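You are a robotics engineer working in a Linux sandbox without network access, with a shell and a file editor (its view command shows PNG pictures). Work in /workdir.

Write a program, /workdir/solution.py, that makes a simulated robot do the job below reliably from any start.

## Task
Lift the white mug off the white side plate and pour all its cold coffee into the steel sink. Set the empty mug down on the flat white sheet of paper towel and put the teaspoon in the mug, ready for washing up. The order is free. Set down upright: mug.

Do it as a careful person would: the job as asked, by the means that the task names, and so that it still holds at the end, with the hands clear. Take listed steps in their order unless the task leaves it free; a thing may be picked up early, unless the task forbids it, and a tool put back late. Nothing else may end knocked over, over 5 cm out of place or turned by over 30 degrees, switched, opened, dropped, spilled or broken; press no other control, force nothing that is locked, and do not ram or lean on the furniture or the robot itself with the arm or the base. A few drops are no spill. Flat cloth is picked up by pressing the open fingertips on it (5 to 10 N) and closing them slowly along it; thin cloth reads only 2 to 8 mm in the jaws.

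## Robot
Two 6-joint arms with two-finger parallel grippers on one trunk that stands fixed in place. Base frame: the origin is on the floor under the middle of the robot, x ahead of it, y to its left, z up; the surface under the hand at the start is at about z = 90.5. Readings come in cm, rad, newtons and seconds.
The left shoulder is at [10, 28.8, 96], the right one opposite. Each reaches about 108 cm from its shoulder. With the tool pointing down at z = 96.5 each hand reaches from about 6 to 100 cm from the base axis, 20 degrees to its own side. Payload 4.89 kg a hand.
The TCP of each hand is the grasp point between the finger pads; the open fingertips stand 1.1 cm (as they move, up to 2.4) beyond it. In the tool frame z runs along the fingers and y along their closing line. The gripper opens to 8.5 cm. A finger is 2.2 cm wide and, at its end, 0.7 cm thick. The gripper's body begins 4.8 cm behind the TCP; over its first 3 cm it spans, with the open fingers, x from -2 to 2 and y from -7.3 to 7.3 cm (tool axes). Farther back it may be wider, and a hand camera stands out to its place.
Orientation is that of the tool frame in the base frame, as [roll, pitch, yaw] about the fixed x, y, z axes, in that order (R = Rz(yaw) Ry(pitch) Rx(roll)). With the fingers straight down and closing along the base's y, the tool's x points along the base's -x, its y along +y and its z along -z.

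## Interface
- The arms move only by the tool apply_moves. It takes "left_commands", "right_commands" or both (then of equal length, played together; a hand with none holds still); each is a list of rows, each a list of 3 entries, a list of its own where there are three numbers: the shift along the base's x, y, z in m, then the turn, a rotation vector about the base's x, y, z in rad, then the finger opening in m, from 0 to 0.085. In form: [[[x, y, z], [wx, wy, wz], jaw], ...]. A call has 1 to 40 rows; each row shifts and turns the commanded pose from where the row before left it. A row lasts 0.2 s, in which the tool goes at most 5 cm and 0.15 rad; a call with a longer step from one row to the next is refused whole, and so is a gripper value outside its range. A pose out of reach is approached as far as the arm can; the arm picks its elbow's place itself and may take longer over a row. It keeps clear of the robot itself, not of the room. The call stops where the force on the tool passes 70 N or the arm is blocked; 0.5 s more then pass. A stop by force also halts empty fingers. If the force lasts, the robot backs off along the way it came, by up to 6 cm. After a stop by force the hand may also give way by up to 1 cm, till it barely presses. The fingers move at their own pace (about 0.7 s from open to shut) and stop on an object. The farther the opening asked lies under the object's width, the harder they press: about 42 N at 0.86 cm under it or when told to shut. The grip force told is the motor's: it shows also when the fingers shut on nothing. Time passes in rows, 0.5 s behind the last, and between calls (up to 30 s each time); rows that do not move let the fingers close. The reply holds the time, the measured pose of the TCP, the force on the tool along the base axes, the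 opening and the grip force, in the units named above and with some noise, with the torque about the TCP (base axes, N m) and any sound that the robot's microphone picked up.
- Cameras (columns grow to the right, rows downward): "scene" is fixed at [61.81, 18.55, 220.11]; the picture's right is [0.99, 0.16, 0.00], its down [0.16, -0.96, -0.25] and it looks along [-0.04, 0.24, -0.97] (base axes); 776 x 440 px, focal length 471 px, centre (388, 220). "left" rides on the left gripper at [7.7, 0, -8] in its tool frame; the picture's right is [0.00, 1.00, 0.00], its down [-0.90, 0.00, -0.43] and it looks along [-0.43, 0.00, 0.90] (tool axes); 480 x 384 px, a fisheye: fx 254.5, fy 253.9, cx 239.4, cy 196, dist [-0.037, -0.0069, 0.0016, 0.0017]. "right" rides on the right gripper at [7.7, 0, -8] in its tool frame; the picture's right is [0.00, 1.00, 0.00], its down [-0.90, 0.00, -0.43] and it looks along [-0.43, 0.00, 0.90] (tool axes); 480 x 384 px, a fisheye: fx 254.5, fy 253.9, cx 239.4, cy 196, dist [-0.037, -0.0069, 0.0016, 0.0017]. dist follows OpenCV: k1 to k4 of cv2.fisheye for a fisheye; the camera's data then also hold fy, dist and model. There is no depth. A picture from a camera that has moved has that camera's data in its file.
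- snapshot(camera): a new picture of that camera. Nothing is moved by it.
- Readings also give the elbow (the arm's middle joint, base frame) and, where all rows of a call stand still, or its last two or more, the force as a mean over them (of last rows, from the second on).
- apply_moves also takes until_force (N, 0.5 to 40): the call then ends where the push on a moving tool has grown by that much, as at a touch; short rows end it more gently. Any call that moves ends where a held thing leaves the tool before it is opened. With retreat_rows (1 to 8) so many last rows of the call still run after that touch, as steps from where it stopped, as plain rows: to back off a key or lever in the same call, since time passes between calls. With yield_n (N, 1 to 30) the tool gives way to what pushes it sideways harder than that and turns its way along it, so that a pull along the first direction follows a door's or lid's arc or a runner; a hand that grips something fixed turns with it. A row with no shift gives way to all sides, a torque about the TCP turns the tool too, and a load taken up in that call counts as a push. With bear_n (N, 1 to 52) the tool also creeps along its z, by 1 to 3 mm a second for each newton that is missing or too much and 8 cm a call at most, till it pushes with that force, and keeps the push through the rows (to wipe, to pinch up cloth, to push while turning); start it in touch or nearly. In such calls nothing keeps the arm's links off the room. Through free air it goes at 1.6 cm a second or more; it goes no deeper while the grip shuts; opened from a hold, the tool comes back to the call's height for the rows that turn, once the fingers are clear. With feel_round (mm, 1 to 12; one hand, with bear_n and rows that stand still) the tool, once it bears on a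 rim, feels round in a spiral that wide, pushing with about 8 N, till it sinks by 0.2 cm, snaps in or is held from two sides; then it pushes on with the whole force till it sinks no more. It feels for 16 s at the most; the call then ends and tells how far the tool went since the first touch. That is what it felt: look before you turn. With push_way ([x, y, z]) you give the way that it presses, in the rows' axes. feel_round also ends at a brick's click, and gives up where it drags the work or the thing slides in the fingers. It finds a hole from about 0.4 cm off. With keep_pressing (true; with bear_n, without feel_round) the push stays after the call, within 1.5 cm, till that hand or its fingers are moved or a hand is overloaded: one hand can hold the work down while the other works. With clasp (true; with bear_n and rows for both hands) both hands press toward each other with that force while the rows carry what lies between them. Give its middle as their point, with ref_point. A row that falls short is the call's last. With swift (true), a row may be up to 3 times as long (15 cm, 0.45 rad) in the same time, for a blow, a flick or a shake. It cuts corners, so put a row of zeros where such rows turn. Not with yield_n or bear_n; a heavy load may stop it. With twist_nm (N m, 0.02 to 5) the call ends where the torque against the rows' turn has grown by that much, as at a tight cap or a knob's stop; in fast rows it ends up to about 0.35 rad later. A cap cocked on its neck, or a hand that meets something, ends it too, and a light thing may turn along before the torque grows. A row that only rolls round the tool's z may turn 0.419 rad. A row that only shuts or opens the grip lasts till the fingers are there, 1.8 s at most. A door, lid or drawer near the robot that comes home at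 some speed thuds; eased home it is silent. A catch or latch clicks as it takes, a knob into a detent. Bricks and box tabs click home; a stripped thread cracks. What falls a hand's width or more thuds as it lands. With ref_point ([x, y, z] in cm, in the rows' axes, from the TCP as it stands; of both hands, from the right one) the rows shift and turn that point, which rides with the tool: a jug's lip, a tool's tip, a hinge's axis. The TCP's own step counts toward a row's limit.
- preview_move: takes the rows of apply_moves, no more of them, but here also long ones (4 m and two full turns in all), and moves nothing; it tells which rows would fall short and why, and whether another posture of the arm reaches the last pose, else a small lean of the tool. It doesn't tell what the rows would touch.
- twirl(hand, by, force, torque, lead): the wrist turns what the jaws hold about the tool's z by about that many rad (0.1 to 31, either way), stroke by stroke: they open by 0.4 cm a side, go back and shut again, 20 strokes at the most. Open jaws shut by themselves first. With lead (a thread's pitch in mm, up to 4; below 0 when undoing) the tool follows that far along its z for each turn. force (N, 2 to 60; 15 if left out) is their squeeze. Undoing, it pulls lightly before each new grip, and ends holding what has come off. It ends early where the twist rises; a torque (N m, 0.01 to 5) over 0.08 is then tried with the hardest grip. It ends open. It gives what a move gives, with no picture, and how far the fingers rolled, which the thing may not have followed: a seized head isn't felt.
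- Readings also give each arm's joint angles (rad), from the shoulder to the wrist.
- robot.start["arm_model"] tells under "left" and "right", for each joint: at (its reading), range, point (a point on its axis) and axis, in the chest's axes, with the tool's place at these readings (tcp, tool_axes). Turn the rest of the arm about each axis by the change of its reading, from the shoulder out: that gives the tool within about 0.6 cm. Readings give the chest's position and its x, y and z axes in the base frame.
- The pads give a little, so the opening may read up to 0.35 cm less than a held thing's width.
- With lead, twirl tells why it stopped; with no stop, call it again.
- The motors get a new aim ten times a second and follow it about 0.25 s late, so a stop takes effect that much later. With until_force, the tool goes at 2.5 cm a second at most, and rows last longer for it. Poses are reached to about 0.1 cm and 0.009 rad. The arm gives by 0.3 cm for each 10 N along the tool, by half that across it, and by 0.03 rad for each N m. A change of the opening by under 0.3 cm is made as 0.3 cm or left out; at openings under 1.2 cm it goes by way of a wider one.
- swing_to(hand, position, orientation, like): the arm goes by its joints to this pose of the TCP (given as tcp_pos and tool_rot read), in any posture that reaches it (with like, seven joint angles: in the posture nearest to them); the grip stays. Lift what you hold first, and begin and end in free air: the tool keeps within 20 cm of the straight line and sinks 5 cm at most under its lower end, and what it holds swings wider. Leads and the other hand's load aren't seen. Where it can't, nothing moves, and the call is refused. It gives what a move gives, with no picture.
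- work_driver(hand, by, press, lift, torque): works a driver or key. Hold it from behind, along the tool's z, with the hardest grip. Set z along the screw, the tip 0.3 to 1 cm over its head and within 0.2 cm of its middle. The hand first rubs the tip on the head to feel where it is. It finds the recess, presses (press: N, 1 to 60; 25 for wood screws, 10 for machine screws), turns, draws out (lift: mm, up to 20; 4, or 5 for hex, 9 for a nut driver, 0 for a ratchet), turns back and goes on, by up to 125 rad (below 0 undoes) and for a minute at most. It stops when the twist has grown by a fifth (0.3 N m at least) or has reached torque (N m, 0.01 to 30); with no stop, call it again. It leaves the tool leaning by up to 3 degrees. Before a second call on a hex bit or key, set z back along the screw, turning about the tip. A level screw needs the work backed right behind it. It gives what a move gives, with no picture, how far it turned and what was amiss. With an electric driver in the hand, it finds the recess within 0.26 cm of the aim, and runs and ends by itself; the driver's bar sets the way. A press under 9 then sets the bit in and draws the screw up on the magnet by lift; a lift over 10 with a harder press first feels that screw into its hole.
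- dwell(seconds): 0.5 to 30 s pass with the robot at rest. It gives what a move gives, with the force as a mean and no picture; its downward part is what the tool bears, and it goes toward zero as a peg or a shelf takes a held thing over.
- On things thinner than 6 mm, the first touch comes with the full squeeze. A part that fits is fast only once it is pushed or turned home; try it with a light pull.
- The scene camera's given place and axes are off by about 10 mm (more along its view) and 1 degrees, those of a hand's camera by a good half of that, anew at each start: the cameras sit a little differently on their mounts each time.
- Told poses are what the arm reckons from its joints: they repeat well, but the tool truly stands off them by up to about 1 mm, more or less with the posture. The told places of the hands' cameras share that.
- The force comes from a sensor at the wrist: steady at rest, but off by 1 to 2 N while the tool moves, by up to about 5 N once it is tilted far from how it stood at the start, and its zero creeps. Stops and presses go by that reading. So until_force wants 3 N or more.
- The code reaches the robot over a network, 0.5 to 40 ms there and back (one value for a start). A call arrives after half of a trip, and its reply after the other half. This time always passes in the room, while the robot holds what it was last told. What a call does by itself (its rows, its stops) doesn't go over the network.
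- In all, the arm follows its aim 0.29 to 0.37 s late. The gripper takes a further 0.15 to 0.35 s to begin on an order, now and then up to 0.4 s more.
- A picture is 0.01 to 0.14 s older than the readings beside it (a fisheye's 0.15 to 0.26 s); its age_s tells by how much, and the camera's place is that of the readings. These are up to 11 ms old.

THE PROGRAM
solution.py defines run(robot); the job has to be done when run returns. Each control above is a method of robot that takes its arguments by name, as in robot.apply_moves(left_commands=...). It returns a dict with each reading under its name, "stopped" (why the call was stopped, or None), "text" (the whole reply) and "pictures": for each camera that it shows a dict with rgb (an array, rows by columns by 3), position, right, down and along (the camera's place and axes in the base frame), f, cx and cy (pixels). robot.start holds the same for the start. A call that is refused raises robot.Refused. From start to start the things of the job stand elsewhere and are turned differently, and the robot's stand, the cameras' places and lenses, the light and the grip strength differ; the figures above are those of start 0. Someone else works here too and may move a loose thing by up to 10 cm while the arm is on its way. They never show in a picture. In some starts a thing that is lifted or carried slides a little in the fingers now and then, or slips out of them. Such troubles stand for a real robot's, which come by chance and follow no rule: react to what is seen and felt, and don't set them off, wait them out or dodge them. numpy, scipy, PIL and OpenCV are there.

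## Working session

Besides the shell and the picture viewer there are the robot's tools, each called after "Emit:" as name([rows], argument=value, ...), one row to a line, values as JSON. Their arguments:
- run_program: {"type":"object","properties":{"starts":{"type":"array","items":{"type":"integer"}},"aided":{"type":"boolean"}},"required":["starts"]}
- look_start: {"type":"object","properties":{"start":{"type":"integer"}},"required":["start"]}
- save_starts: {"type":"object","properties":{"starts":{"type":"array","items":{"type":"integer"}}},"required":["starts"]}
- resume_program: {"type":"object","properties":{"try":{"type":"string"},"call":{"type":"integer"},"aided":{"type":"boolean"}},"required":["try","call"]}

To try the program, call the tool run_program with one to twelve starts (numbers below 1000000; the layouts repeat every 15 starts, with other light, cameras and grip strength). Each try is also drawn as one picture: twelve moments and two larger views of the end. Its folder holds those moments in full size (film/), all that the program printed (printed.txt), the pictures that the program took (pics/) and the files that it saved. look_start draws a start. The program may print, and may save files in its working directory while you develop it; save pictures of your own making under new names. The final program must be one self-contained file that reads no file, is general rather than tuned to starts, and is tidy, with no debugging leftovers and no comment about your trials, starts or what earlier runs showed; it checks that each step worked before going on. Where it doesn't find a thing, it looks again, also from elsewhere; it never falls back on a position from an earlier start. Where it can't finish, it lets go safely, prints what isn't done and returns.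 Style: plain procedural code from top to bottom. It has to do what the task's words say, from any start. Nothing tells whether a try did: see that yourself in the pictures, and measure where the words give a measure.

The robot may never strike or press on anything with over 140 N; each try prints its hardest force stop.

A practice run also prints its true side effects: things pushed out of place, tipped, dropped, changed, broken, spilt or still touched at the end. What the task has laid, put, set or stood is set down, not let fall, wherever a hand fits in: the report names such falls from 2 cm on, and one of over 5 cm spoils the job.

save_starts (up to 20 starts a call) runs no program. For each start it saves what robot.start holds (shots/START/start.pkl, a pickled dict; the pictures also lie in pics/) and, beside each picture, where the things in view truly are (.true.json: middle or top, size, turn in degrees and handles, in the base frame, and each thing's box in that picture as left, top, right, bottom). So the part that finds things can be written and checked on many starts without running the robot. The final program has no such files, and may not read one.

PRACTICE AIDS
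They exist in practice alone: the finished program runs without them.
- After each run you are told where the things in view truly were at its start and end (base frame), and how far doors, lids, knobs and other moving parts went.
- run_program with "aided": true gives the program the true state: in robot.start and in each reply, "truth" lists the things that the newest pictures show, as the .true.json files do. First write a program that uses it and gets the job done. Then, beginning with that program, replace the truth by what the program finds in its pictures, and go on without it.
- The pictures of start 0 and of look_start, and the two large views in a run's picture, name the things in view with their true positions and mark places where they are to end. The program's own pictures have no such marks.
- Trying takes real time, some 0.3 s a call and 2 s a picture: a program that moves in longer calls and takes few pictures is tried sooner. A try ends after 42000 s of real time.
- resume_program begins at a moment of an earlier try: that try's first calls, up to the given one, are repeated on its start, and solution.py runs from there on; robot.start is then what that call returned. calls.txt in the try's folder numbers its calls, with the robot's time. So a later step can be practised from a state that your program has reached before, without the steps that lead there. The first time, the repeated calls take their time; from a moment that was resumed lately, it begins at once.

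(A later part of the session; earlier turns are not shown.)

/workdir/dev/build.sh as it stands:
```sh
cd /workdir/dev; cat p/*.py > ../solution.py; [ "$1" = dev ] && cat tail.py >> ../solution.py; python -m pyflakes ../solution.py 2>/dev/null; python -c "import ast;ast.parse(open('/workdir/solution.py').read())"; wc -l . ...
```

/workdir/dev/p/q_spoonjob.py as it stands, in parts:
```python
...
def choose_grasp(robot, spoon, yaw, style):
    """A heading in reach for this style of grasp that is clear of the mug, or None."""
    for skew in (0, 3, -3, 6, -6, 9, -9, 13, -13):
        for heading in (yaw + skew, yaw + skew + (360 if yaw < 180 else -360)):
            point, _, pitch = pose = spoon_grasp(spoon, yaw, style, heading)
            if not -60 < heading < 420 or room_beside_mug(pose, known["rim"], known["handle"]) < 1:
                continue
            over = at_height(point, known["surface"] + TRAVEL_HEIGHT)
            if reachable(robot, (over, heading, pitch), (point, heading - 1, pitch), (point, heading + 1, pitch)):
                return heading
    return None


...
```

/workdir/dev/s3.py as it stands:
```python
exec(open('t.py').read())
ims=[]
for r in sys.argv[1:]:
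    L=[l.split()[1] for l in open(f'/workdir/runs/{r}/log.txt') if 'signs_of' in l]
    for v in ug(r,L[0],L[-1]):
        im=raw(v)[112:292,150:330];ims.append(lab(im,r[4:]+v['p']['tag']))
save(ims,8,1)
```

View /workdir/dev/m0.png

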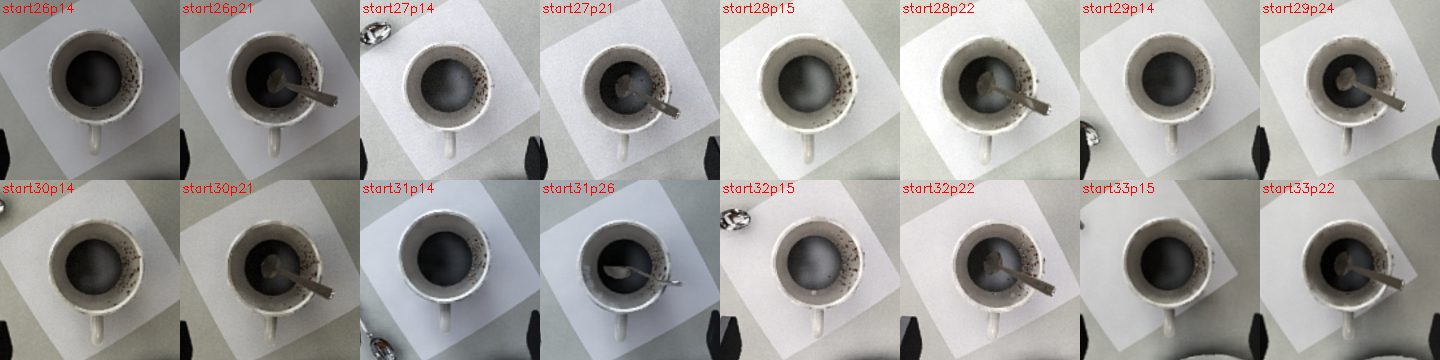

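```bash
cd /workdir/dev && cat > s4.py <<'EOF'
import sys,re,glob,numpy as np
for r in sorted(sum([glob.glob(f'/workdir/runs/{a}_start*') for a in sys.argv[1:]],[])):
    L=open(r+'/log.txt').read().split('\n');out=[];d0=None;low=None
    num=lambda s:np.array([float(k) for k in re.findall(r'-?\d+\.?\d*',s)])
    for i,l in enumerate(L):
        if 'grip_mug -> True' in l:
            d0=num(L[i-1].split('->')[1])[2]-num(l.split('tcp')[1])[2];out.append('| g%s'%l.split(' g ')[1].split()[0]);z0=num(l.split('tcp')[1])[2]
        if 'mug_sits_well' in l and 'find_disc' in L[i-1]: out.append('%.1f'%(d0-num(L[i-1].split('->')[1])[2]+num(l.split('tcp')[1])[2]))
        if 'pour_out' in l: out.append('P')
        if 'lower_mug' in l:
            k=[x for x in L[i-3:i] if 'set_jaw' in x]
            if k: out.append('down %.1f'%(num(k[0].split('tcp')[1])[2]-z0+0.65))
        if 'left the tool' in l: out.append('LOST@%.0f'%num(l.split('[')[1])[2])
        if 'take_spoon' in l: out.append('sp'+l.split('->')[1].split()[0][0]+l.split(' w ')[1].split()[0])
    print(r.split('/')[-1],' '.join(out))
EOF
python s4.py 011 012 019 020
```

```text
Traceback (most recent call last):
  File "/workdir/dev/s4.py", line 7, in <module>
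    d0=num(L[i-1].split('->')[1])[2]-num(l.split('tcp')[1])[2];out.append('| g%s'%l.split(' g ')[1].split()[0]);z0=num(l.split('tcp')[1])[2]
                                                                                  ~~~~~~~~~~~~~~^^^
IndexError: list index out of range
```

```bash
cd /workdir/dev && sed -i "s/l.split(' g ')\[1\].split()\[0\]/(l+' g ?').split(' g ')[1].split()[0]/" s4.py && python s4.py 011 012 019 020
```

```text
011_start15 | g? 0.0 0.0 LOST@103 P down 4.5 | g? 0.0 0.0 0.1 1.5 P down 3.7 | g? -0.0 -0.0 -0.0 -0.0 P down 1.0 spT0.75
012_start16 
012_start17 | g? 0.0 -0.0 -0.0 0.0 LOST@96 P down 4.7
012_start18 | g? -0.0 -0.0 0.5 0.5 LOST@96 P down 4.6
012_start19 | g? 0.0 0.0 0.0 0.7 P down 0.7 LOST@96 spF3.0 spT0.76
012_start20 | g? -0.0 -0.0 -0.0 -0.1 LOST@96 P down 4.5
012_start21 | g? 0.3 0.4 0.4 -0.2 P down 1.3 LOST@96 spF3.0 spF3.0 spF3.04 spT0.76
012_start22 | g? -0.0 -0.0 -0.1 -0.1 P down 0.1 spT0.76
012_start23 | g? 0.0 -0.0 -0.1 0.1 P down 0.8 spT0.76
019_start16 | g41.1 0.0 -0.0 0.0 0.1 P down 0.1 spT0.77
019_start17 | g24.0 0.0 -0.1 0.6 0.9 P down 1.4 spT0.76
019_start18 | g20.7 -0.0 -0.0 -0.1 -0.1 P down 0.1 LOST@107 spF0.0 spT0.71 spT0.77
019_start20 | g26.9 -0.1 -0.1 0.9 1.4 P down 1.8 spT0.76
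019_start24 | g21.2 -0.0 -0.0 -0.1 -0.0 P down 0.1 spT0.76
019_start25 | g28.4 -0.0 0.0 -0.1 -0.1 P down 0.1 LOST@96 spF2.99 spT0.75
020_start26 | g28.7 -0.0 -0.0 -0.1 -0.0 P down 0.7 spT0.77
020_start27 | g26.0 0.0 0.1 -0.0 0.0 P down 0.1 spT0.76
020_start28 | g35.5 0.0 0.0 -0.0 -0.1 P down 0.1 spT0.71
020_start29 | g31.3 -0.0 -0.1 -0.1 -0.1 P down 0.1 spF3.02 spT0.76
020_start30 | g41.5 0.0 0.0 -0.0 0.0 P down 0.1 spT0.75
020_start31 | g30.8 0.0 -0.0 -0.0 -0.0 P down 1.4 LOST@102 spF0.0 spT0.72
020_start32 | g24.8 -0.0 0.3 -0.1 -0.2 P down 0.1 spT0.77
020_start33 | g28.9 0.0 0.0 -0.0 0.0 P down 0.1 spT0.77
```

```bash
cd /workdir/dev && sed -i 's/(point, heading - 1, pitch), (point, heading + 1, pitch))/(point, heading - 3, pitch), (point, heading + 3, pitch))/' p/q_spoonjob.py && grep -n "heading - 3" p/q_spoonjob.py && bash build.sh dev && cp ../solution.py sol_v3b.py
```

```text
27:            if reachable(robot, (over, heading, pitch), (point, heading - 3, pitch), (point, heading + 3, pitch)):
1022 ../solution.py
```

Emit:
run_program(starts=[34,35,36,37,38,39,40,41,42,43,44,45])

```text
start 34: the program ran to its end; ended at 163 s after 88 calls; force stops 0; side effects: none; picture: runs/021_start34/film.png
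truly, at the start (base frame, cm): mug middle [89.2, 15.7, 96.4], turned -135.0 degrees; kitchen sink middle [48.9, 78.6, 70.8], turned -45.0 degrees; paper towel middle [74.2, 35.4, 90.5], its own corners [[72.4, 48.7, 90.5], [60.9, 33.5, 90.5], [76.1, 22.1, 90.5], [87.5, 37.2, 90.5]], 100% lying open; teaspoon middle [50.8, 32.1, 91.2], turned 152.0 degrees; copier copy key middle [44.6, -51.6, 110.2], slid to -0.0 (shut 0.0, open 0.2); copier scan key middle [41.4, -54.8, 110.2], slid to -0.0 (shut 0.0, open 0.2); copier clean key middle [43.8, -50.8, 107.0], slid to -0.0 (shut 0.0, open 0.2); copier stop key middle [40.6, -54.0, 107.0], slid to -0.0 (shut 0.0, open 0.2); copier lid middle [65.0, -60.0, 116.4], turned to -0.0 degrees (shut 0.0, open 43.0); copier ink door middle [34.4, -61.1, 100.9], turned to 0.0 degrees (shut 0.0, open 105.0); ink cartridge middle [39.3, -66.1, 100.3], turned -135.0 degrees; copier middle [60.7, -62.1, 101.9], turned -135.0 degrees; copier paper drawer middle [57.1, -58.5, 93.3], slid to 0.0 (shut 0.0, open 28.0); paper stack middle [60.1, -61.5, 92.9], turned -135.0 degrees
truly, at the end (base frame, cm): mug middle [74.8, 33.9, 95.8], turned -68.0 degrees; kitchen sink middle [48.9, 78.6, 70.8], turned -45.0 degrees; paper towel middle [74.2, 35.4, 90.5], its own corners [[72.4, 48.7, 90.5], [60.9, 33.5, 90.5], [76.1, 22.1, 90.5], [87.5, 37.2, 90.5]], 100% lying open; teaspoon middle [75.7, 35.6, 97.5], turned -179.0 degrees; copier copy key middle [44.6, -51.6, 110.2], slid to -0.0 (shut 0.0, open 0.2); copier scan key middle [41.4, -54.8, 110.2], slid to -0.0 (shut 0.0, open 0.2); copier clean key middle [43.8, -50.8, 107.0], slid to -0.0 (shut 0.0, open 0.2); copier stop key middle [40.6, -54.0, 107.0], slid to -0.0 (shut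 0.0, open 0.2); copier lid middle [65.0, -60.0, 116.4], turned to -0.0 degrees (shut 0.0, open 43.0); copier ink door middle [34.4, -61.1, 100.9], turned to 0.0 degrees (shut 0.0, open 105.0); paper towel roll middle [95.6, 56.0, 105.7], turned -135.0 degrees; paper towel stand middle [95.6, 56.0, 108.8], turned -135.0 degrees; side plate middle [90.5, 17.0, 91.5], turned -135.0 degrees; ink cartridge middle [39.3, -66.1, 100.3], turned -135.0 degrees; mug middle [102.4, 36.2, 95.8], turned -45.0 degrees; copier middle [60.7, -62.1, 101.9], turned -135.0 degrees
truly, parts that move: copier copy key slides from 0 (shut) to 2 (open) mm: -0 at the start, -0 to -0 on the way, -0 at the end; copier scan key slides from 0 (shut) to 2 (open) mm: -0 at the start, -0 to -0 on the way, -0 at the end; copier clean key slides from 0 (shut) to 2 (open) mm: -0 at the start, -0 to -0 on the way, -0 at the end; copier stop key slides from 0 (shut) to 2 (open) mm: -0 at the start, -0 to -0 on the way, -0 at the end; copier lid turns from 0 (shut) to 43 (open) degrees: -0 at the start, -0 to -0 on the way, -0 at the end; copier ink door turns from 0 (shut) to 105 (open) degrees: 0 at the start, 0 to 0 on the way, 0 at the end; copier paper drawer slides from 0 (shut) to 280 (open) mm: 0 at the start, 0 to 0 on the way, 0 at the end; kitchen sink faucet lever turns from 0 (shut) to 28 (open) degrees: -0 at the start, -0 to -0 on the way, -0 at the end
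Done: the mug stands empty on the paper towel, with the teaspoon in it.
pictures 22 grips 1 spoon takes 1

start 35: the program ran to its end; ended at 166 s after 91 calls; force stops 0; side effects: none; picture: runs/021_start35/film.png
truly, at the start (base frame, cm): mug middle [82.1, 22.7, 96.4], turned -135.0 degrees; kitchen sink middle [41.8, 85.6, 70.8], turned -45.0 degrees; paper towel middle [67.2, 42.4, 90.5], its own corners [[65.3, 55.7, 90.5], [53.9, 40.6, 90.5], [69.0, 29.1, 90.5], [80.5, 44.3, 90.5]], 100% lying open; teaspoon middle [52.7, 41.2, 91.2], turned 62.0 degrees; copier copy key middle [37.5, -44.6, 110.2], slid to -0.0 (shut 0.0, open 0.2); copier scan key middle [34.3, -47.7, 110.2], slid to -0.0 (shut 0.0, open 0.2); copier clean key middle [36.7, -43.7, 107.0], slid to -0.0 (shut 0.0, open 0.2); copier lid middle [58.0, -52.9, 116.4], turned to -0.0 degrees (shut 0.0, open 43.0); copier stop key middle [33.5, -46.9, 107.0], slid to -0.0 (shut 0.0, open 0.2); copier middle [53.6, -55.0, 101.9], turned -135.0 degrees; copier ink door middle [27.3, -54.1, 100.9], turned to 0.0 degrees (shut 0.0, open 105.0); ink cartridge middle [32.2, -59.0, 100.3], turned -135.0 degrees; copier paper drawer middle [50.0, -51.4, 93.3], slid to 0.0 (shut 0.0, open 28.0); paper stack middle [53.0, -54.4, 92.9], turned -135.0 degrees
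truly, at the end (base frame, cm): mug middle [67.9, 40.7, 95.8], turned -68.0 degrees; kitchen sink middle [41.8, 85.6, 70.8], turned -45.0 degrees; paper towel middle [67.2, 42.4, 90.5], its own corners [[65.3, 55.7, 90.5], [53.9, 40.6, 90.5], [69.0, 29.1, 90.5], [80.5, 44.3, 90.5]], 100% lying open; teaspoon middle [68.7, 42.4, 97.5], turned -179.0 degrees; copier copy key middle [37.5, -44.6, 110.2], slid to -0.0 (shut 0.0, open 0.2); copier scan key middle [34.3, -47.7, 110.2], slid to -0.0 (shut 0.0, open 0.2); copier clean key middle [36.7, -43.7, 107.0], slid to -0.0 (shut 0.0, open 0.2); copier lid middle [58.0, -52.9, 116.4], turned to -0.0 degrees (shut 0.0, open 43.0); copier stop key middle [33.5, -46.9, 107.0], slid to -0.0 (shut 0.0, open 0.2); copier middle [53.6, -55.0, 101.9], turned -135.0 degrees; copier ink door middle [27.3, -54.1, 100.9], turned to 0.0 degrees (shut 0.0, open 105.0); ink cartridge middle [32.2, -59.0, 100.3], turned -135.0 degrees; copier paper drawer middle [50.0, -51.4, 93.3], slid to 0.0 (shut 0.0, open 28.0); paper towel roll middle [88.5, 63.1, 105.7], turned -135.0 degrees; side plate middle [83.4, 24.1, 91.5], turned -135.0 degrees; paper towel stand middle [88.5, 63.1, 108.8], turned -135.0 degrees
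truly, parts that move: copier copy key slides from 0 (shut) to 2 (open) mm: -0 at the start, -0 to -0 on the way, -0 at the end; copier scan key slides from 0 (shut) to 2 (open) mm: -0 at the start, -0 to -0 on the way, -0 at the end; copier clean key slides from 0 (shut) to 2 (open) mm: -0 at the start, -0 to -0 on the way, -0 at the end; copier lid turns from 0 (shut) to 43 (open) degrees: -0 at the start, -0 to -0 on the way, -0 at the end; copier stop key slides from 0 (shut) to 2 (open) mm: -0 at the start, -0 to -0 on the way, -0 at the end; copier ink door turns from 0 (shut) to 105 (open) degrees: 0 at the start, 0 to 0 on the way, 0 at the end; copier paper drawer slides from 0 (shut) to 280 (open) mm: 0 at the start, 0 to 0 on the way, 0 at the end
Done: the mug stands empty on the paper towel, with the teaspoon in it.
pictures 23 grips 1 spoon takes 1

start 36: the program ran to its end; ended at 162 s after 91 calls; force stops 0; side effects: none; picture: runs/021_start36/film.png
truly, at the start (base frame, cm): mug middle [85.7, 19.2, 96.4], turned -135.0 degrees; kitchen sink middle [45.3, 82.1, 70.8], turned -45.0 degrees; paper towel middle [70.7, 38.9, 90.5], its own corners [[68.8, 52.2, 90.5], [57.4, 37.0, 90.5], [72.6, 25.6, 90.5], [84.0, 40.8, 90.5]], 100% lying open; teaspoon middle [49.8, 41.0, 91.2], turned 136.0 degrees; copier copy key middle [41.0, -48.1, 110.2], slid to -0.0 (shut 0.0, open 0.2); copier scan key middle [37.9, -51.3, 110.2], slid to -0.0 (shut 0.0, open 0.2); copier clean key middle [40.2, -47.3, 107.0], slid to -0.0 (shut 0.0, open 0.2); copier stop key middle [37.0, -50.5, 107.0], slid to -0.0 (shut 0.0, open 0.2); copier lid middle [61.5, -56.4, 116.4], turned to -0.0 degrees (shut 0.0, open 43.0); copier ink door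 middle [30.9, -57.6, 100.9], turned to 0.0 degrees (shut 0.0, open 105.0); copier middle [57.2, -58.6, 101.9], turned -135.0 degrees; ink cartridge middle [35.7, -62.6, 100.3], turned -135.0 degrees; copier paper drawer middle [53.5, -54.9, 93.3], slid to 0.0 (shut 0.0, open 28.0); paper stack middle [56.6, -58.0, 92.9], turned -135.0 degrees
truly, at the end (base frame, cm): mug middle [70.8, 38.6, 95.8], turned -69.0 degrees; kitchen sink middle [45.3, 82.1, 70.8], turned -45.0 degrees; paper towel middle [70.7, 38.9, 90.5], its own corners [[68.9, 52.2, 90.5], [57.4, 37.0, 90.5], [72.6, 25.6, 90.5], [84.0, 40.7, 90.5]], 100% lying open; teaspoon middle [71.7, 40.4, 97.6], turned 179.0 degrees; copier copy key middle [41.0, -48.1, 110.2], slid to -0.0 (shut 0.0, open 0.2); copier scan key middle [37.9, -51.3, 110.2], slid to -0.0 (shut 0.0, open 0.2); copier clean key middle [40.2, -47.3, 107.0], slid to -0.0 (shut 0.0, open 0.2); copier stop key middle [37.0, -50.5, 107.0], slid to -0.0 (shut 0.0, open 0.2); copier lid middle [61.5, -56.4, 116.4], turned to -0.0 degrees (shut 0.0, open 43.0); copier ink door middle [30.9, -57.6, 100.9], turned to 0.0 degrees (shut 0.0, open 105.0); copier middle [57.2, -58.6, 101.9], turned -135.0 degrees; ink cartridge middle [35.7, -62.6, 100.3], turned -135.0 degrees; copier paper drawer middle [53.5, -54.9, 93.3], slid to 0.0 (shut 0.0, open 28.0); paper towel roll middle [92.1, 59.6, 105.7], turned -135.0 degrees; paper towel stand middle [92.1, 59.6, 108.8], turned -135.0 degrees; side plate middle [87.0, 20.5, 91.5], turned -135.0 degrees
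truly, parts that move: copier copy key slides from 0 (shut) to 2 (open) mm: -0 at the start, -0 to -0 on the way, -0 at the end; copier scan key slides from 0 (shut) to 2 (open) mm: -0 at the start, -0 to -0 on the way, -0 at the end; copier clean key slides from 0 (shut) to 2 (open) mm: -0 at the start, -0 to -0 on the way, -0 at the end; copier stop key slides from 0 (shut) to 2 (open) mm: -0 at the start, -0 to -0 on the way, -0 at the end; copier lid turns from 0 (shut) to 43 (open) degrees: -0 at the start, -0 to -0 on the way, -0 at the end; copier ink door turns from 0 (shut) to 105 (open) degrees: 0 at the start, 0 to 0 on the way, 0 at the end; copier paper drawer slides from 0 (shut) to 280 (open) mm: 0 at the start, 0 to 0 on the way, 0 at the end; kitchen sink faucet lever turns from 0 (shut) to 28 (open) degrees: -0 at the start, -0 to -0 on the way, -0 at the end
Done: the mug stands empty on the paper towel, with the teaspoon in it.
pictures 23 grips 1 spoon takes 1

start 37: the program ran to its end; ended at 213 s after 121 calls; force stops 0; side effects: none; picture: runs/021_start37/film.png
truly, at the start (base frame, cm): mug middle [85.7, 19.2, 96.4], turned -135.0 degrees; kitchen sink middle [45.3, 82.1, 70.8], turned -45.0 degrees; paper towel middle [70.7, 38.9, 90.5], its own corners [[68.8, 52.2, 90.5], [57.4, 37.0, 90.5], [72.6, 25.6, 90.5], [84.0, 40.8, 90.5]], 100% lying open; teaspoon middle [67.2, 17.8, 91.2], turned 153.0 degrees; copier copy key middle [41.0, -48.1, 110.2], slid to -0.0 (shut 0.0, open 0.2); copier scan key middle [37.9, -51.3, 110.2], slid to -0.0 (shut 0.0, open 0.2); copier clean key middle [40.2, -47.3, 107.0], slid to -0.0 (shut 0.0, open 0.2); copier stop key middle [37.0, -50.5, 107.0], slid to -0.0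 (shut 0.0, open 0.2); copier lid middle [61.5, -56.4, 116.4], turned to -0.0 degrees (shut 0.0, open 43.0); copier ink door middle [30.9, -57.6, 100.9], turned to 0.0 degrees (shut 0.0, open 105.0); copier middle [57.2, -58.6, 101.9], turned -135.0 degrees; ink cartridge middle [35.7, -62.6, 100.3], turned -135.0 degrees; copier paper drawer middle [53.5, -54.9, 93.3], slid to 0.0 (shut 0.0, open 28.0)
truly, at the end (base frame, cm): mug middle [71.4, 37.2, 95.8], turned -69.0 degrees; kitchen sink middle [45.3, 82.1, 70.8], turned -45.0 degrees; paper towel middle [70.8, 38.8, 90.5], its own corners [[68.8, 52.1, 90.5], [57.5, 36.8, 90.5], [72.7, 25.5, 90.5], [84.0, 40.7, 90.5]], 100% lying open; teaspoon middle [72.5, 38.9, 97.7], turned -179.0 degrees; copier copy key middle [41.0, -48.1, 110.2], slid to -0.0 (shut 0.0, open 0.2); copier scan key middle [37.9, -51.3, 110.2], slid to -0.0 (shut 0.0, open 0.2); copier clean key middle [40.2, -47.3, 107.0], slid to -0.0 (shut 0.0, open 0.2); copier stop key middle [37.0, -50.5, 107.0], slid to -0.0 (shut 0.0, open 0.2); copier lid middle [61.5, -56.4, 116.4], turned to -0.0 degrees (shut 0.0, open 43.0); copier ink door middle [30.9, -57.6, 100.9], turned to 0.0 degrees (shut 0.0, open 105.0); copier middle [57.2, -58.6, 101.9], turned -135.0 degrees; ink cartridge middle [35.7, -62.6, 100.3], turned -135.0 degrees; copier paper drawer middle [53.5, -54.9, 93.3], slid to 0.0 (shut 0.0, open 28.0); paper towel roll middle [92.1, 59.6, 105.7], turned -135.0 degrees; side plate middle [87.0, 20.5, 91.5], turned -135.0 degrees; paper towel stand middle [92.1, 59.6, 108.8], turned -135.0 degrees
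truly, parts that move: copier copy key slides from 0 (shut) to 2 (open) mm: -0 at the start, -0 to -0 on the way, -0 at the end; copier scan key slides from 0 (shut) to 2 (open) mm: -0 at the start, -0 to -0 on the way, -0 at the end; copier clean key slides from 0 (shut) to 2 (open) mm: -0 at the start, -0 to -0 on the way, -0 at the end; copier stop key slides from 0 (shut) to 2 (open) mm: -0 at the start, -0 to -0 on the way, -0 at the end; copier lid turns from 0 (shut) to 43 (open) degrees: -0 at the start, -0 to -0 on the way, -0 at the end; copier ink door turns from 0 (shut) to 105 (open) degrees: 0 at the start, 0 to 0 on the way, 0 at the end; copier paper drawer slides from 0 (shut) to 280 (open) mm: 0 at the start, 0 to 0 on the way, 0 at the end; kitchen sink faucet lever turns from 0 (shut) to 28 (open) degrees: -0 at the start, -0 to -0 on the way, -0 at the end
Done: the mug stands empty on the paper towel, with the teaspoon in it.
pictures 30 grips 2 spoon takes 1

start 38: the program ran to its end; ended at 205 s after 114 calls; force stops 0; side effects: none; picture: runs/021_start38/film.png
truly, at the start (base frame, cm): mug middle [85.7, 19.2, 96.4], turned -135.0 degrees; kitchen sink middle [45.3, 82.1, 70.8], turned -45.0 degrees; paper towel middle [70.7, 38.9, 90.5], its own corners [[68.8, 52.2, 90.5], [57.4, 37.0, 90.5], [72.6, 25.6, 90.5], [84.0, 40.8, 90.5]], 100% lying open; teaspoon middle [55.4, 42.7, 91.2], turned -55.0 degrees; copier copy key middle [41.0, -48.1, 110.2], slid to -0.0 (shut 0.0, open 0.2); copier scan key middle [37.8, -51.3, 110.2], slid to -0.0 (shut 0.0, open 0.2); copier clean key middle [40.2, -47.3, 107.0], slid to -0.0 (shut 0.0, open 0.2); copier stop key middle [37.0, -50.5, 107.0], slid to -0.0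 (shut 0.0, open 0.2); copier lid middle [61.5, -56.5, 116.4], turned to -0.0 degrees (shut 0.0, open 43.0); copier ink door middle [30.9, -57.6, 100.9], turned to 0.0 degrees (shut 0.0, open 105.0); copier middle [57.2, -58.6, 101.9], turned -135.0 degrees; ink cartridge middle [35.7, -62.6, 100.3], turned -135.0 degrees; copier paper drawer middle [53.5, -54.9, 93.3], slid to 0.0 (shut 0.0, open 28.0); paper stack middle [56.6, -58.0, 92.9], turned -135.0 degrees
truly, at the end (base frame, cm): mug middle [71.3, 37.3, 95.8], turned -69.0 degrees; kitchen sink middle [45.3, 82.1, 70.8], turned -45.0 degrees; paper towel middle [70.7, 38.9, 90.5], its own corners [[68.8, 52.2, 90.5], [57.4, 37.0, 90.5], [72.6, 25.6, 90.5], [84.0, 40.7, 90.5]], 100% lying open; teaspoon middle [72.3, 39.0, 97.6], turned -179.0 degrees; copier copy key middle [41.0, -48.1, 110.2], slid to -0.0 (shut 0.0, open 0.2); copier scan key middle [37.8, -51.3, 110.2], slid to -0.0 (shut 0.0, open 0.2); copier clean key middle [40.2, -47.3, 107.0], slid to -0.0 (shut 0.0, open 0.2); copier stop key middle [37.0, -50.5, 107.0], slid to -0.0 (shut 0.0, open 0.2); copier lid middle [61.5, -56.5, 116.4], turned to -0.0 degrees (shut 0.0, open 43.0); copier ink door middle [30.9, -57.6, 100.9], turned to 0.0 degrees (shut 0.0, open 105.0); copier middle [57.2, -58.6, 101.9], turned -135.0 degrees; ink cartridge middle [35.7, -62.6, 100.3], turned -135.0 degrees; copier paper drawer middle [53.5, -54.9, 93.3], slid to 0.0 (shut 0.0, open 28.0); paper towel roll middle [92.1, 59.5, 105.7], turned -135.0 degrees; side plate middle [87.0, 20.5, 91.5], turned -135.0 degrees; paper towel stand middle [92.1, 59.5, 108.8], turned -135.0 degrees
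truly, parts that move: copier copy key slides from 0 (shut) to 2 (open) mm: -0 at the start, -0 to -0 on the way, -0 at the end; copier scan key slides from 0 (shut) to 2 (open) mm: -0 at the start, -0 to -0 on the way, -0 at the end; copier clean key slides from 0 (shut) to 2 (open) mm: -0 at the start, -0 to -0 on the way, -0 at the end; copier stop key slides from 0 (shut) to 2 (open) mm: -0 at the start, -0 to -0 on the way, -0 at the end; copier lid turns from 0 (shut) to 43 (open) degrees: -0 at the start, -0 to -0 on the way, -0 at the end; copier ink door turns from 0 (shut) to 105 (open) degrees: 0 at the start, 0 to 0 on the way, 0 at the end; copier paper drawer slides from 0 (shut) to 280 (open) mm: 0 at the start, 0 to 0 on the way, 0 at the end; kitchen sink faucet lever turns from 0 (shut) to 28 (open) degrees: -0 at the start, -0 to -0 on the way, -0 at the end
Done: the mug stands empty on the paper towel, with the teaspoon in it.
pictures 28 grips 2 spoon takes 1

start 39: the program ran to its end; ended at 176 s after 89 calls; force stops 0; side effects: none; picture: runs/021_start39/film.png
truly, at the start (base frame, cm): mug middle [89.2, 15.7, 96.4], turned -135.0 degrees; kitchen sink middle [48.9, 78.6, 70.8], turned -45.0 degrees; paper towel middle [74.2, 35.4, 90.5], its own corners [[72.4, 48.7, 90.5], [60.9, 33.5, 90.5], [76.1, 22.1, 90.5], [87.5, 37.2, 90.5]], 100% lying open; teaspoon middle [65.1, 23.1, 91.2], turned -30.0 degrees; copier copy key middle [44.6, -51.6, 110.2], slid to -0.0 (shut 0.0, open 0.2); copier scan key middle [41.4, -54.8, 110.2], slid to -0.0 (shut 0.0, open 0.2); copier clean key middle [43.8, -50.8, 107.0], slid to -0.0 (shut 0.0, open 0.2); copier stop key middle [40.6, -54.0, 107.0], slid to -0.0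 (shut 0.0, open 0.2); copier lid middle [65.0, -60.0, 116.4], turned to -0.0 degrees (shut 0.0, open 43.0); copier ink door middle [34.4, -61.1, 100.9], turned to 0.0 degrees (shut 0.0, open 105.0); ink cartridge middle [39.3, -66.1, 100.3], turned -135.0 degrees; copier middle [60.7, -62.1, 101.9], turned -135.0 degrees; copier paper drawer middle [57.1, -58.5, 93.3], slid to 0.0 (shut 0.0, open 28.0); paper stack middle [60.1, -61.5, 92.9], turned -135.0 degrees
truly, at the end (base frame, cm): mug middle [74.9, 33.7, 95.8], turned -68.0 degrees; kitchen sink middle [48.9, 78.6, 70.8], turned -45.0 degrees; paper towel middle [74.2, 35.4, 90.5], its own corners [[72.4, 48.7, 90.5], [60.9, 33.5, 90.5], [76.1, 22.1, 90.5], [87.5, 37.2, 90.5]], 100% lying open; teaspoon middle [75.8, 35.5, 97.6], turned 180.0 degrees; copier copy key middle [44.6, -51.6, 110.2], slid to -0.0 (shut 0.0, open 0.2); copier scan key middle [41.4, -54.8, 110.2], slid to -0.0 (shut 0.0, open 0.2); copier clean key middle [43.8, -50.8, 107.0], slid to -0.0 (shut 0.0, open 0.2); copier stop key middle [40.6, -54.0, 107.0], slid to -0.0 (shut 0.0, open 0.2); copier lid middle [65.0, -60.0, 116.4], turned to -0.0 degrees (shut 0.0, open 43.0); copier ink door middle [34.4, -61.1, 100.9], turned to 0.0 degrees (shut 0.0, open 105.0); ink cartridge middle [39.3, -66.1, 100.3], turned -135.0 degrees; copier middle [60.7, -62.1, 101.9], turned -135.0 degrees; copier paper drawer middle [57.1, -58.5, 93.3], slid to 0.0 (shut 0.0, open 28.0); paper towel roll middle [95.6, 56.0, 105.7], turned -135.0 degrees; side plate middle [90.5, 17.0, 91.5], turned -135.0 degrees; paper towel stand middle [95.6, 56.0, 108.8], turned -135.0 degrees
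truly, parts that move: copier copy key slides from 0 (shut) to 2 (open) mm: -0 at the start, -0 to -0 on the way, -0 at the end; copier scan key slides from 0 (shut) to 2 (open) mm: -0 at the start, -0 to -0 on the way, -0 at the end; copier clean key slides from 0 (shut) to 2 (open) mm: -0 at the start, -0 to -0 on the way, -0 at the end; copier stop key slides from 0 (shut) to 2 (open) mm: -0 at the start, -0 to -0 on the way, -0 at the end; copier lid turns from 0 (shut) to 43 (open) degrees: -0 at the start, -0 to -0 on the way, -0 at the end; copier ink door turns from 0 (shut) to 105 (open) degrees: 0 at the start, 0 to 0 on the way, 0 at the end; copier paper drawer slides from 0 (shut) to 280 (open) mm: 0 at the start, 0 to 0 on the way, 0 at the end; kitchen sink faucet lever turns from 0 (shut) to 28 (open) degrees: -0 at the start, -0 to -0 on the way, -0 at the end
Done: the mug stands empty on the paper towel, with the teaspoon in it.
pictures 22 grips 1 spoon takes 1

start 40: the program ran to its end; ended at 211 s after 118 calls; force stops 0; side effects: none; picture: runs/021_start40/film.png
truly, at the start (base frame, cm): mug middle [85.7, 19.2, 96.4], turned -135.0 degrees; kitchen sink middle [45.3, 82.1, 70.8], turned -45.0 degrees; paper towel middle [70.7, 38.9, 90.5], its own corners [[68.8, 52.2, 90.5], [57.4, 37.0, 90.5], [72.6, 25.6, 90.5], [84.0, 40.8, 90.5]], 100% lying open; teaspoon middle [67.5, 26.3, 91.2], turned -78.0 degrees
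truly, at the end (base frame, cm): mug middle [74.5, 38.5, 95.8], turned -69.0 degrees; kitchen sink middle [45.3, 82.1, 70.8], turned -45.0 degrees; paper towel middle [70.7, 38.9, 90.5], its own corners [[68.9, 52.2, 90.5], [57.4, 37.0, 90.5], [72.6, 25.6, 90.5], [84.0, 40.7, 90.5]], 100% lying open; teaspoon middle [75.1, 40.5, 97.5], turned 159.0 degrees; paper towel roll middle [92.1, 59.6, 105.7], turned -135.0 degrees; paper towel stand middle [92.1, 59.6, 108.8], turned -135.0 degrees; mug middle [98.9, 39.7, 95.8], turned -45.0 degrees; side plate middle [86.9, 20.7, 91.5], turned -134.0 degrees; tumbler middle [79.2, 63.7, 96.3], turned -135.0 degrees; sweetener box middle [108.9, 31.1, 94.0], turned -105.0 degrees
truly, parts that move: kitchen sink faucet lever turns from 0 (shut) to 28 (open) degrees: -0 at the start, -0 to -0 on the way, -0 at the end
Done: the mug stands empty on the paper towel, with the teaspoon in it.
pictures 29 grips 2 spoon takes 1

start 41: the program ran to its end; ended at 225 s after 141 calls; force stops 0; side effects: none; picture: runs/021_start41/film.png
truly, at the start (base frame, cm): mug middle [85.7, 19.2, 96.4], turned -135.0 degrees; kitchen sink middle [45.3, 82.1, 70.8], turned -45.0 degrees; paper towel middle [70.7, 38.9, 90.5], its own corners [[68.8, 52.2, 90.5], [57.4, 37.0, 90.5], [72.6, 25.6, 90.5], [84.0, 40.8, 90.5]], 100% lying open; teaspoon middle [55.5, 28.2, 91.2], turned 167.0 degrees; copier copy key middle [41.0, -48.1, 110.2], slid to -0.0 (shut 0.0, open 0.2); copier scan key middle [37.9, -51.3, 110.2], slid to -0.0 (shut 0.0, open 0.2); copier clean key middle [40.2, -47.3, 107.0], slid to -0.0 (shut 0.0, open 0.2); copier stop key middle [37.0, -50.5, 107.0], slid to -0.0 (shut 0.0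, open 0.2); copier lid middle [61.5, -56.4, 116.4], turned to -0.0 degrees (shut 0.0, open 43.0); copier ink door middle [30.9, -57.6, 100.9], turned to 0.0 degrees (shut 0.0, open 105.0); copier middle [57.2, -58.6, 101.9], turned -135.0 degrees; ink cartridge middle [35.7, -62.6, 100.3], turned -135.0 degrees; copier paper drawer middle [53.5, -54.9, 93.3], slid to 0.0 (shut 0.0, open 28.0); paper stack middle [56.6, -58.0, 92.9], turned -135.0 degrees
truly, at the end (base frame, cm): mug middle [70.4, 37.1, 95.8], turned -96.0 degrees; kitchen sink middle [45.3, 82.1, 70.8], turned -45.0 degrees; paper towel middle [70.7, 38.9, 90.5], its own corners [[68.8, 52.2, 90.5], [57.4, 37.0, 90.5], [72.6, 25.6, 90.5], [84.0, 40.8, 90.5]], 100% lying open; teaspoon middle [72.1, 39.0, 97.5], turned -175.0 degrees; copier copy key middle [41.0, -48.1, 110.2], slid to -0.0 (shut 0.0, open 0.2); copier scan key middle [37.9, -51.3, 110.2], slid to -0.0 (shut 0.0, open 0.2); copier clean key middle [40.2, -47.3, 107.0], slid to -0.0 (shut 0.0, open 0.2); copier stop key middle [37.0, -50.5, 107.0], slid to -0.0 (shut 0.0, open 0.2); copier lid middle [61.5, -56.4, 116.4], turned to -0.0 degrees (shut 0.0, open 43.0); copier ink door middle [30.9, -57.6, 100.9], turned to 0.0 degrees (shut 0.0, open 105.0); copier middle [57.2, -58.6, 101.9], turned -135.0 degrees; ink cartridge middle [35.7, -62.6, 100.3], turned -135.0 degrees; copier paper drawer middle [53.5, -54.9, 93.3], slid to 0.0 (shut 0.0, open 28.0); paper towel roll middle [92.1, 59.6, 105.7], turned -135.0 degrees; side plate middle [87.0, 20.5, 91.5], turned -136.0 degrees; paper towel stand middle [92.1, 59.6, 108.8], turned -135.0 degrees
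truly, parts that move: copier copy key slides from 0 (shut) to 2 (open) mm: -0 at the start, -0 to -0 on the way, -0 at the end; copier scan key slides from 0 (shut) to 2 (open) mm: -0 at the start, -0 to -0 on the way, -0 at the end; copier clean key slides from 0 (shut) to 2 (open) mm: -0 at the start, -0 to -0 on the way, -0 at the end; copier stop key slides from 0 (shut) to 2 (open) mm: -0 at the start, -0 to -0 on the way, -0 at the end; copier lid turns from 0 (shut) to 43 (open) degrees: -0 at the start, -0 to -0 on the way, -0 at the end; copier ink door turns from 0 (shut) to 105 (open) degrees: 0 at the start, 0 to 0 on the way, 0 at the end; copier paper drawer slides from 0 (shut) to 280 (open) mm: 0 at the start, 0 to 0 on the way, 0 at the end; kitchen sink faucet lever turns from 0 (shut) to 28 (open) degrees: -0 at the start, -0 to -0 on the way, -0 at the end
Done: the mug stands empty on the paper towel, with the teaspoon in it.
pictures 34 grips 2 spoon takes 2

start 42: the program ran to its end; ended at 168 s after 88 calls; force stops 0; side effects: none; picture: runs/021_start42/film.png
truly, at the start (base frame, cm): mug middle [85.7, 19.2, 96.4], turned -135.0 degrees; kitchen sink middle [45.3, 82.1, 70.8], turned -45.0 degrees; paper towel middle [70.7, 38.9, 90.5], its own corners [[68.8, 52.2, 90.5], [57.4, 37.0, 90.5], [72.6, 25.6, 90.5], [84.0, 40.8, 90.5]], 100% lying open; teaspoon middle [55.9, 38.9, 91.2], turned 40.0 degrees; tumbler middle [79.2, 63.6, 96.3], turned -135.0 degrees; dish soap middle [75.2, 84.4, 100.5], turned -45.0 degrees
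truly, at the end (base frame, cm): mug middle [71.3, 37.4, 95.8], turned -69.0 degrees; kitchen sink middle [45.3, 82.1, 70.8], turned -45.0 degrees; paper towel middle [70.7, 38.9, 90.5], its own corners [[68.8, 52.2, 90.5], [57.4, 37.0, 90.5], [72.6, 25.6, 90.5], [84.0, 40.8, 90.5]], 100% lying open; teaspoon middle [72.7, 39.2, 97.8], turned 179.0 degrees; paper towel roll middle [92.1, 59.5, 105.7], turned -135.0 degrees; paper towel stand middle [92.1, 59.5, 108.8], turned -135.0 degrees; side plate middle [87.0, 20.5, 91.5], turned -135.0 degrees; mug middle [98.9, 39.7, 95.8], turned -45.0 degrees; tumbler middle [79.2, 63.6, 96.3], turned -135.0 degrees; sweetener box middle [108.9, 31.1, 94.0], turned -105.0 degrees
truly, parts that move: dispenser spigot lever turns from 0 (shut) to 50 (open) degrees: 0 at the start, 0 to 0 on the way, 0 at the end; kitchen sink faucet lever turns from 0 (shut) to 28 (open) degrees: -0 at the start, -0 to -0 on the way, -0 at the end
Done: the mug stands empty on the paper towel, with the teaspoon in it.
pictures 22 grips 1 spoon takes 1

start 43: the program ran to its end; ended at 178 s after 92 calls; force stops 0; side effects: none; picture: runs/021_start43/film.png
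truly, at the start (base frame, cm): mug middle [85.7, 19.2, 96.4], turned -135.0 degrees; kitchen sink middle [45.3, 82.1, 70.8], turned -45.0 degrees; paper towel middle [70.7, 38.9, 90.5], its own corners [[68.8, 52.2, 90.5], [57.4, 37.0, 90.5], [72.6, 25.6, 90.5], [84.0, 40.8, 90.5]], 100% lying open; teaspoon middle [50.3, 34.9, 91.2], turned -38.0 degrees; copier copy key middle [41.0, -48.1, 110.2], slid to -0.0 (shut 0.0, open 0.2); copier scan key middle [37.9, -51.3, 110.2], slid to -0.0 (shut 0.0, open 0.2); copier clean key middle [40.2, -47.3, 107.0], slid to -0.0 (shut 0.0, open 0.2); copier stop key middle [37.0, -50.5, 107.0], slid to -0.0 (shut 0.0, open 0.2); copier lid middle [61.5, -56.4, 116.4], turned to -0.0 degrees (shut 0.0, open 43.0); copier ink door middle [30.9, -57.6, 100.9], turned to 0.0 degrees (shut 0.0, open 105.0); copier middle [57.2, -58.6, 101.9], turned -135.0 degrees; ink cartridge middle [35.7, -62.6, 100.3], turned -135.0 degrees; copier paper drawer middle [53.5, -54.9, 93.3], slid to 0.0 (shut 0.0, open 28.0); paper stack middle [56.6, -58.0, 92.9], turned -135.0 degrees
truly, at the end (base frame, cm): mug middle [71.4, 37.3, 95.8], turned -68.0 degrees; kitchen sink middle [45.3, 82.1, 70.8], turned -45.0 degrees; paper towel middle [70.7, 38.9, 90.5], its own corners [[68.8, 52.2, 90.5], [57.4, 37.0, 90.5], [72.6, 25.6, 90.5], [84.0, 40.8, 90.5]], 100% lying open; teaspoon middle [72.2, 39.0, 97.5], turned -180.0 degrees; copier copy key middle [41.0, -48.1, 110.2], slid to -0.0 (shut 0.0, open 0.2); copier scan key middle [37.9, -51.3, 110.2], slid to -0.0 (shut 0.0, open 0.2); copier clean key middle [40.2, -47.3, 107.0], slid to -0.0 (shut 0.0, open 0.2); copier stop key middle [37.0, -50.5, 107.0], slid to -0.0 (shut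 0.0, open 0.2); copier lid middle [61.5, -56.4, 116.4], turned to -0.0 degrees (shut 0.0, open 43.0); copier ink door middle [30.9, -57.6, 100.9], turned to 0.0 degrees (shut 0.0, open 105.0); copier middle [57.2, -58.6, 101.9], turned -135.0 degrees; ink cartridge middle [35.7, -62.6, 100.3], turned -135.0 degrees; paper towel roll middle [92.1, 59.6, 105.7], turned -135.0 degrees; side plate middle [87.0, 20.5, 91.5], turned -135.0 degrees; paper towel stand middle [92.1, 59.6, 108.8], turned -135.0 degrees; copier paper drawer middle [53.5, -54.9, 93.3], slid to 0.0 (shut 0.0, open 28.0)
truly, parts that move: copier copy key slides from 0 (shut) to 2 (open) mm: -0 at the start, -0 to -0 on the way, -0 at the end; copier scan key slides from 0 (shut) to 2 (open) mm: -0 at the start, -0 to -0 on the way, -0 at the end; copier clean key slides from 0 (shut) to 2 (open) mm: -0 at the start, -0 to -0 on the way, -0 at the end; copier stop key slides from 0 (shut) to 2 (open) mm: -0 at the start, -0 to -0 on the way, -0 at the end; copier lid turns from 0 (shut) to 43 (open) degrees: -0 at the start, -0 to -0 on the way, -0 at the end; copier ink door turns from 0 (shut) to 105 (open) degrees: 0 at the start, 0 to 0 on the way, 0 at the end; copier paper drawer slides from 0 (shut) to 280 (open) mm: 0 at the start, 0 to 0 on the way, 0 at the end; kitchen sink faucet lever turns from 0 (shut) to 28 (open) degrees: -0 at the start, -0 to -0 on the way, -0 at the end
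Done: the mug stands empty on the paper towel, with the teaspoon in it.
pictures 23 grips 1 spoon takes 1

start 44: the program ran to its end; ended at 254 s after 146 calls; force stops 0; side effects: none; picture: runs/021_start44/film.png
truly, at the start (base frame, cm): mug middle [89.2, 15.7, 96.4], turned -135.0 degrees; kitchen sink middle [48.9, 78.6, 70.8], turned -45.0 degrees; paper towel middle [74.2, 35.4, 90.5], its own corners [[72.4, 48.7, 90.5], [60.9, 33.5, 90.5], [76.1, 22.1, 90.5], [87.5, 37.2, 90.5]], 100% lying open; teaspoon middle [61.7, 25.6, 91.2], turned -6.0 degrees; copier copy key middle [44.6, -51.6, 110.2], slid to -0.0 (shut 0.0, open 0.2); copier scan key middle [41.4, -54.8, 110.2], slid to -0.0 (shut 0.0, open 0.2); copier clean key middle [43.8, -50.8, 107.0], slid to -0.0 (shut 0.0, open 0.2); copier stop key middle [40.6, -54.0, 107.0], slid to -0.0 (shut 0.0, open 0.2); copier lid middle [65.0, -60.0, 116.4], turned to -0.0 degrees (shut 0.0, open 43.0); copier ink door middle [34.4, -61.1, 100.9], turned to 0.0 degrees (shut 0.0, open 105.0); ink cartridge middle [39.3, -66.1, 100.3], turned -135.0 degrees; copier middle [60.7, -62.1, 101.9], turned -135.0 degrees; copier paper drawer middle [57.1, -58.5, 93.3], slid to 0.0 (shut 0.0, open 28.0); paper stack middle [60.1, -61.5, 92.9], turned -135.0 degrees
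truly, at the end (base frame, cm): mug middle [74.6, 34.1, 95.8], turned -70.0 degrees; kitchen sink middle [48.9, 78.6, 70.8], turned -45.0 degrees; paper towel middle [74.2, 35.4, 90.5], its own corners [[72.4, 48.7, 90.5], [60.9, 33.5, 90.5], [76.1, 22.1, 90.5], [87.5, 37.2, 90.5]], 100% lying open; teaspoon middle [75.4, 35.9, 97.5], turned -179.0 degrees; copier copy key middle [44.6, -51.6, 110.2], slid to -0.0 (shut 0.0, open 0.2); copier scan key middle [41.4, -54.8, 110.2], slid to -0.0 (shut 0.0, open 0.2); copier clean key middle [43.8, -50.8, 107.0], slid to -0.0 (shut 0.0, open 0.2); copier stop key middle [40.6, -54.0, 107.0], slid to -0.0 (shut 0.0, open 0.2); copier lid middle [65.0, -60.0, 116.4], turned to -0.0 degrees (shut 0.0, open 43.0); copier ink door middle [34.4, -61.1, 100.9], turned to 0.0 degrees (shut 0.0, open 105.0); ink cartridge middle [39.3, -66.1, 100.3], turned -135.0 degrees; paper towel roll middle [95.6, 56.0, 105.7], turned -135.0 degrees; copier middle [60.7, -62.1, 101.9], turned -135.0 degrees; paper towel stand middle [95.6, 56.0, 108.8], turned -135.0 degrees; side plate middle [90.5, 17.0, 91.5], turned -135.0 degrees; mug middle [102.4, 36.2, 95.8], turned -45.0 degrees
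truly, parts that move: copier copy key slides from 0 (shut) to 2 (open) mm: -0 at the start, -0 to -0 on the way, -0 at the end; copier scan key slides from 0 (shut) to 2 (open) mm: -0 at the start, -0 to -0 on the way, -0 at the end; copier clean key slides from 0 (shut) to 2 (open) mm: -0 at the start, -0 to -0 on the way, -0 at the end; copier stop key slides from 0 (shut) to 2 (open) mm: -0 at the start, -0 to -0 on the way, -0 at the end; copier lid turns from 0 (shut) to 43 (open) degrees: -0 at the start, -0 to -0 on the way, -0 at the end; copier ink door turns from 0 (shut) to 105 (open) degrees: 0 at the start, 0 to 0 on the way, 0 at the end; copier paper drawer slides from 0 (shut) to 280 (open) mm: 0 at the start, 0 to 0 on the way, 0 at the end; kitchen sink faucet lever turns from 0 (shut) to 28 (open) degrees: -0 at the start, -0 to -0 on the way, -0 at the end
Done: the mug stands empty on the paper towel, with the teaspoon in it.
pictures 33 grips 2 spoon takes 2

start 45: the program ran to its end; ended at 187 s after 91 calls; force stops 0; side effects: none; picture: runs/021_start45/film.png
truly, at the start (base frame, cm): mug middle [85.7, 19.2, 96.4], turned -135.0 degrees; kitchen sink middle [45.3, 82.1, 70.8], turned -45.0 degrees; paper towel middle [70.7, 38.9, 90.5], its own corners [[68.8, 52.2, 90.5], [57.4, 37.0, 90.5], [72.6, 25.6, 90.5], [84.0, 40.8, 90.5]], 100% lying open; teaspoon middle [50.8, 40.7, 91.2], turned 11.0 degrees; copier copy key middle [41.0, -48.1, 110.2], slid to -0.0 (shut 0.0, open 0.2); copier scan key middle [37.9, -51.3, 110.2], slid to -0.0 (shut 0.0, open 0.2); copier clean key middle [40.2, -47.3, 107.0], slid to -0.0 (shut 0.0, open 0.2); copier stop key middle [37.0, -50.5, 107.0], slid to -0.0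 (shut 0.0, open 0.2); copier lid middle [61.5, -56.4, 116.4], turned to -0.0 degrees (shut 0.0, open 43.0); copier ink door middle [30.9, -57.6, 100.9], turned to 0.0 degrees (shut 0.0, open 105.0); copier middle [57.2, -58.6, 101.9], turned -135.0 degrees; ink cartridge middle [35.7, -62.6, 100.3], turned -135.0 degrees; copier paper drawer middle [53.5, -54.9, 93.3], slid to 0.0 (shut 0.0, open 28.0); paper stack middle [56.6, -58.0, 92.9], turned -135.0 degrees
truly, at the end (base frame, cm): mug middle [71.1, 37.6, 95.8], turned -70.0 degrees; kitchen sink middle [45.3, 82.1, 70.8], turned -45.0 degrees; paper towel middle [70.7, 38.8, 90.5], its own corners [[68.9, 52.1, 90.5], [57.4, 36.9, 90.5], [72.6, 25.5, 90.5], [84.0, 40.6, 90.5]], 100% lying open; teaspoon middle [72.2, 39.4, 97.6], turned -180.0 degrees; copier copy key middle [41.0, -48.1, 110.2], slid to -0.0 (shut 0.0, open 0.2); copier scan key middle [37.9, -51.3, 110.2], slid to -0.0 (shut 0.0, open 0.2); copier clean key middle [40.2, -47.3, 107.0], slid to -0.0 (shut 0.0, open 0.2); copier stop key middle [37.0, -50.5, 107.0], slid to -0.0 (shut 0.0, open 0.2); copier lid middle [61.5, -56.4, 116.4], turned to -0.0 degrees (shut 0.0, open 43.0); copier ink door middle [30.9, -57.6, 100.9], turned to 0.0 degrees (shut 0.0, open 105.0); copier middle [57.2, -58.6, 101.9], turned -135.0 degrees; ink cartridge middle [35.7, -62.6, 100.3], turned -135.0 degrees; copier paper drawer middle [53.5, -54.9, 93.3], slid to 0.0 (shut 0.0, open 28.0); paper towel roll middle [92.1, 59.6, 105.7], turned -135.0 degrees; paper towel stand middle [92.1, 59.6, 108.8], turned -135.0 degrees; side plate middle [87.0, 20.5, 91.5], turned -135.0 degrees
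truly, parts that move: copier copy key slides from 0 (shut) to 2 (open) mm: -0 at the start, -0 to -0 on the way, -0 at the end; copier scan key slides from 0 (shut) to 2 (open) mm: -0 at the start, -0 to -0 on the way, -0 at the end; copier clean key slides from 0 (shut) to 2 (open) mm: -0 at the start, -0 to -0 on the way, -0 at the end; copier stop key slides from 0 (shut) to 2 (open) mm: -0 at the start, -0 to -0 on the way, -0 at the end; copier lid turns from 0 (shut) to 43 (open) degrees: -0 at the start, -0 to -0 on the way, -0 at the end; copier ink door turns from 0 (shut) to 105 (open) degrees: 0 at the start, 0 to 0 on the way, 0 at the end; copier paper drawer slides from 0 (shut) to 280 (open) mm: 0 at the start, 0 to 0 on the way, 0 at the end; kitchen sink faucet lever turns from 0 (shut) to 28 (open) degrees: -0 at the start, -0 to -0 on the way, -0 at the end
Done: the mug stands empty on the paper towel, with the teaspoon in it.
pictures 22 grips 1 spoon takes 1
```

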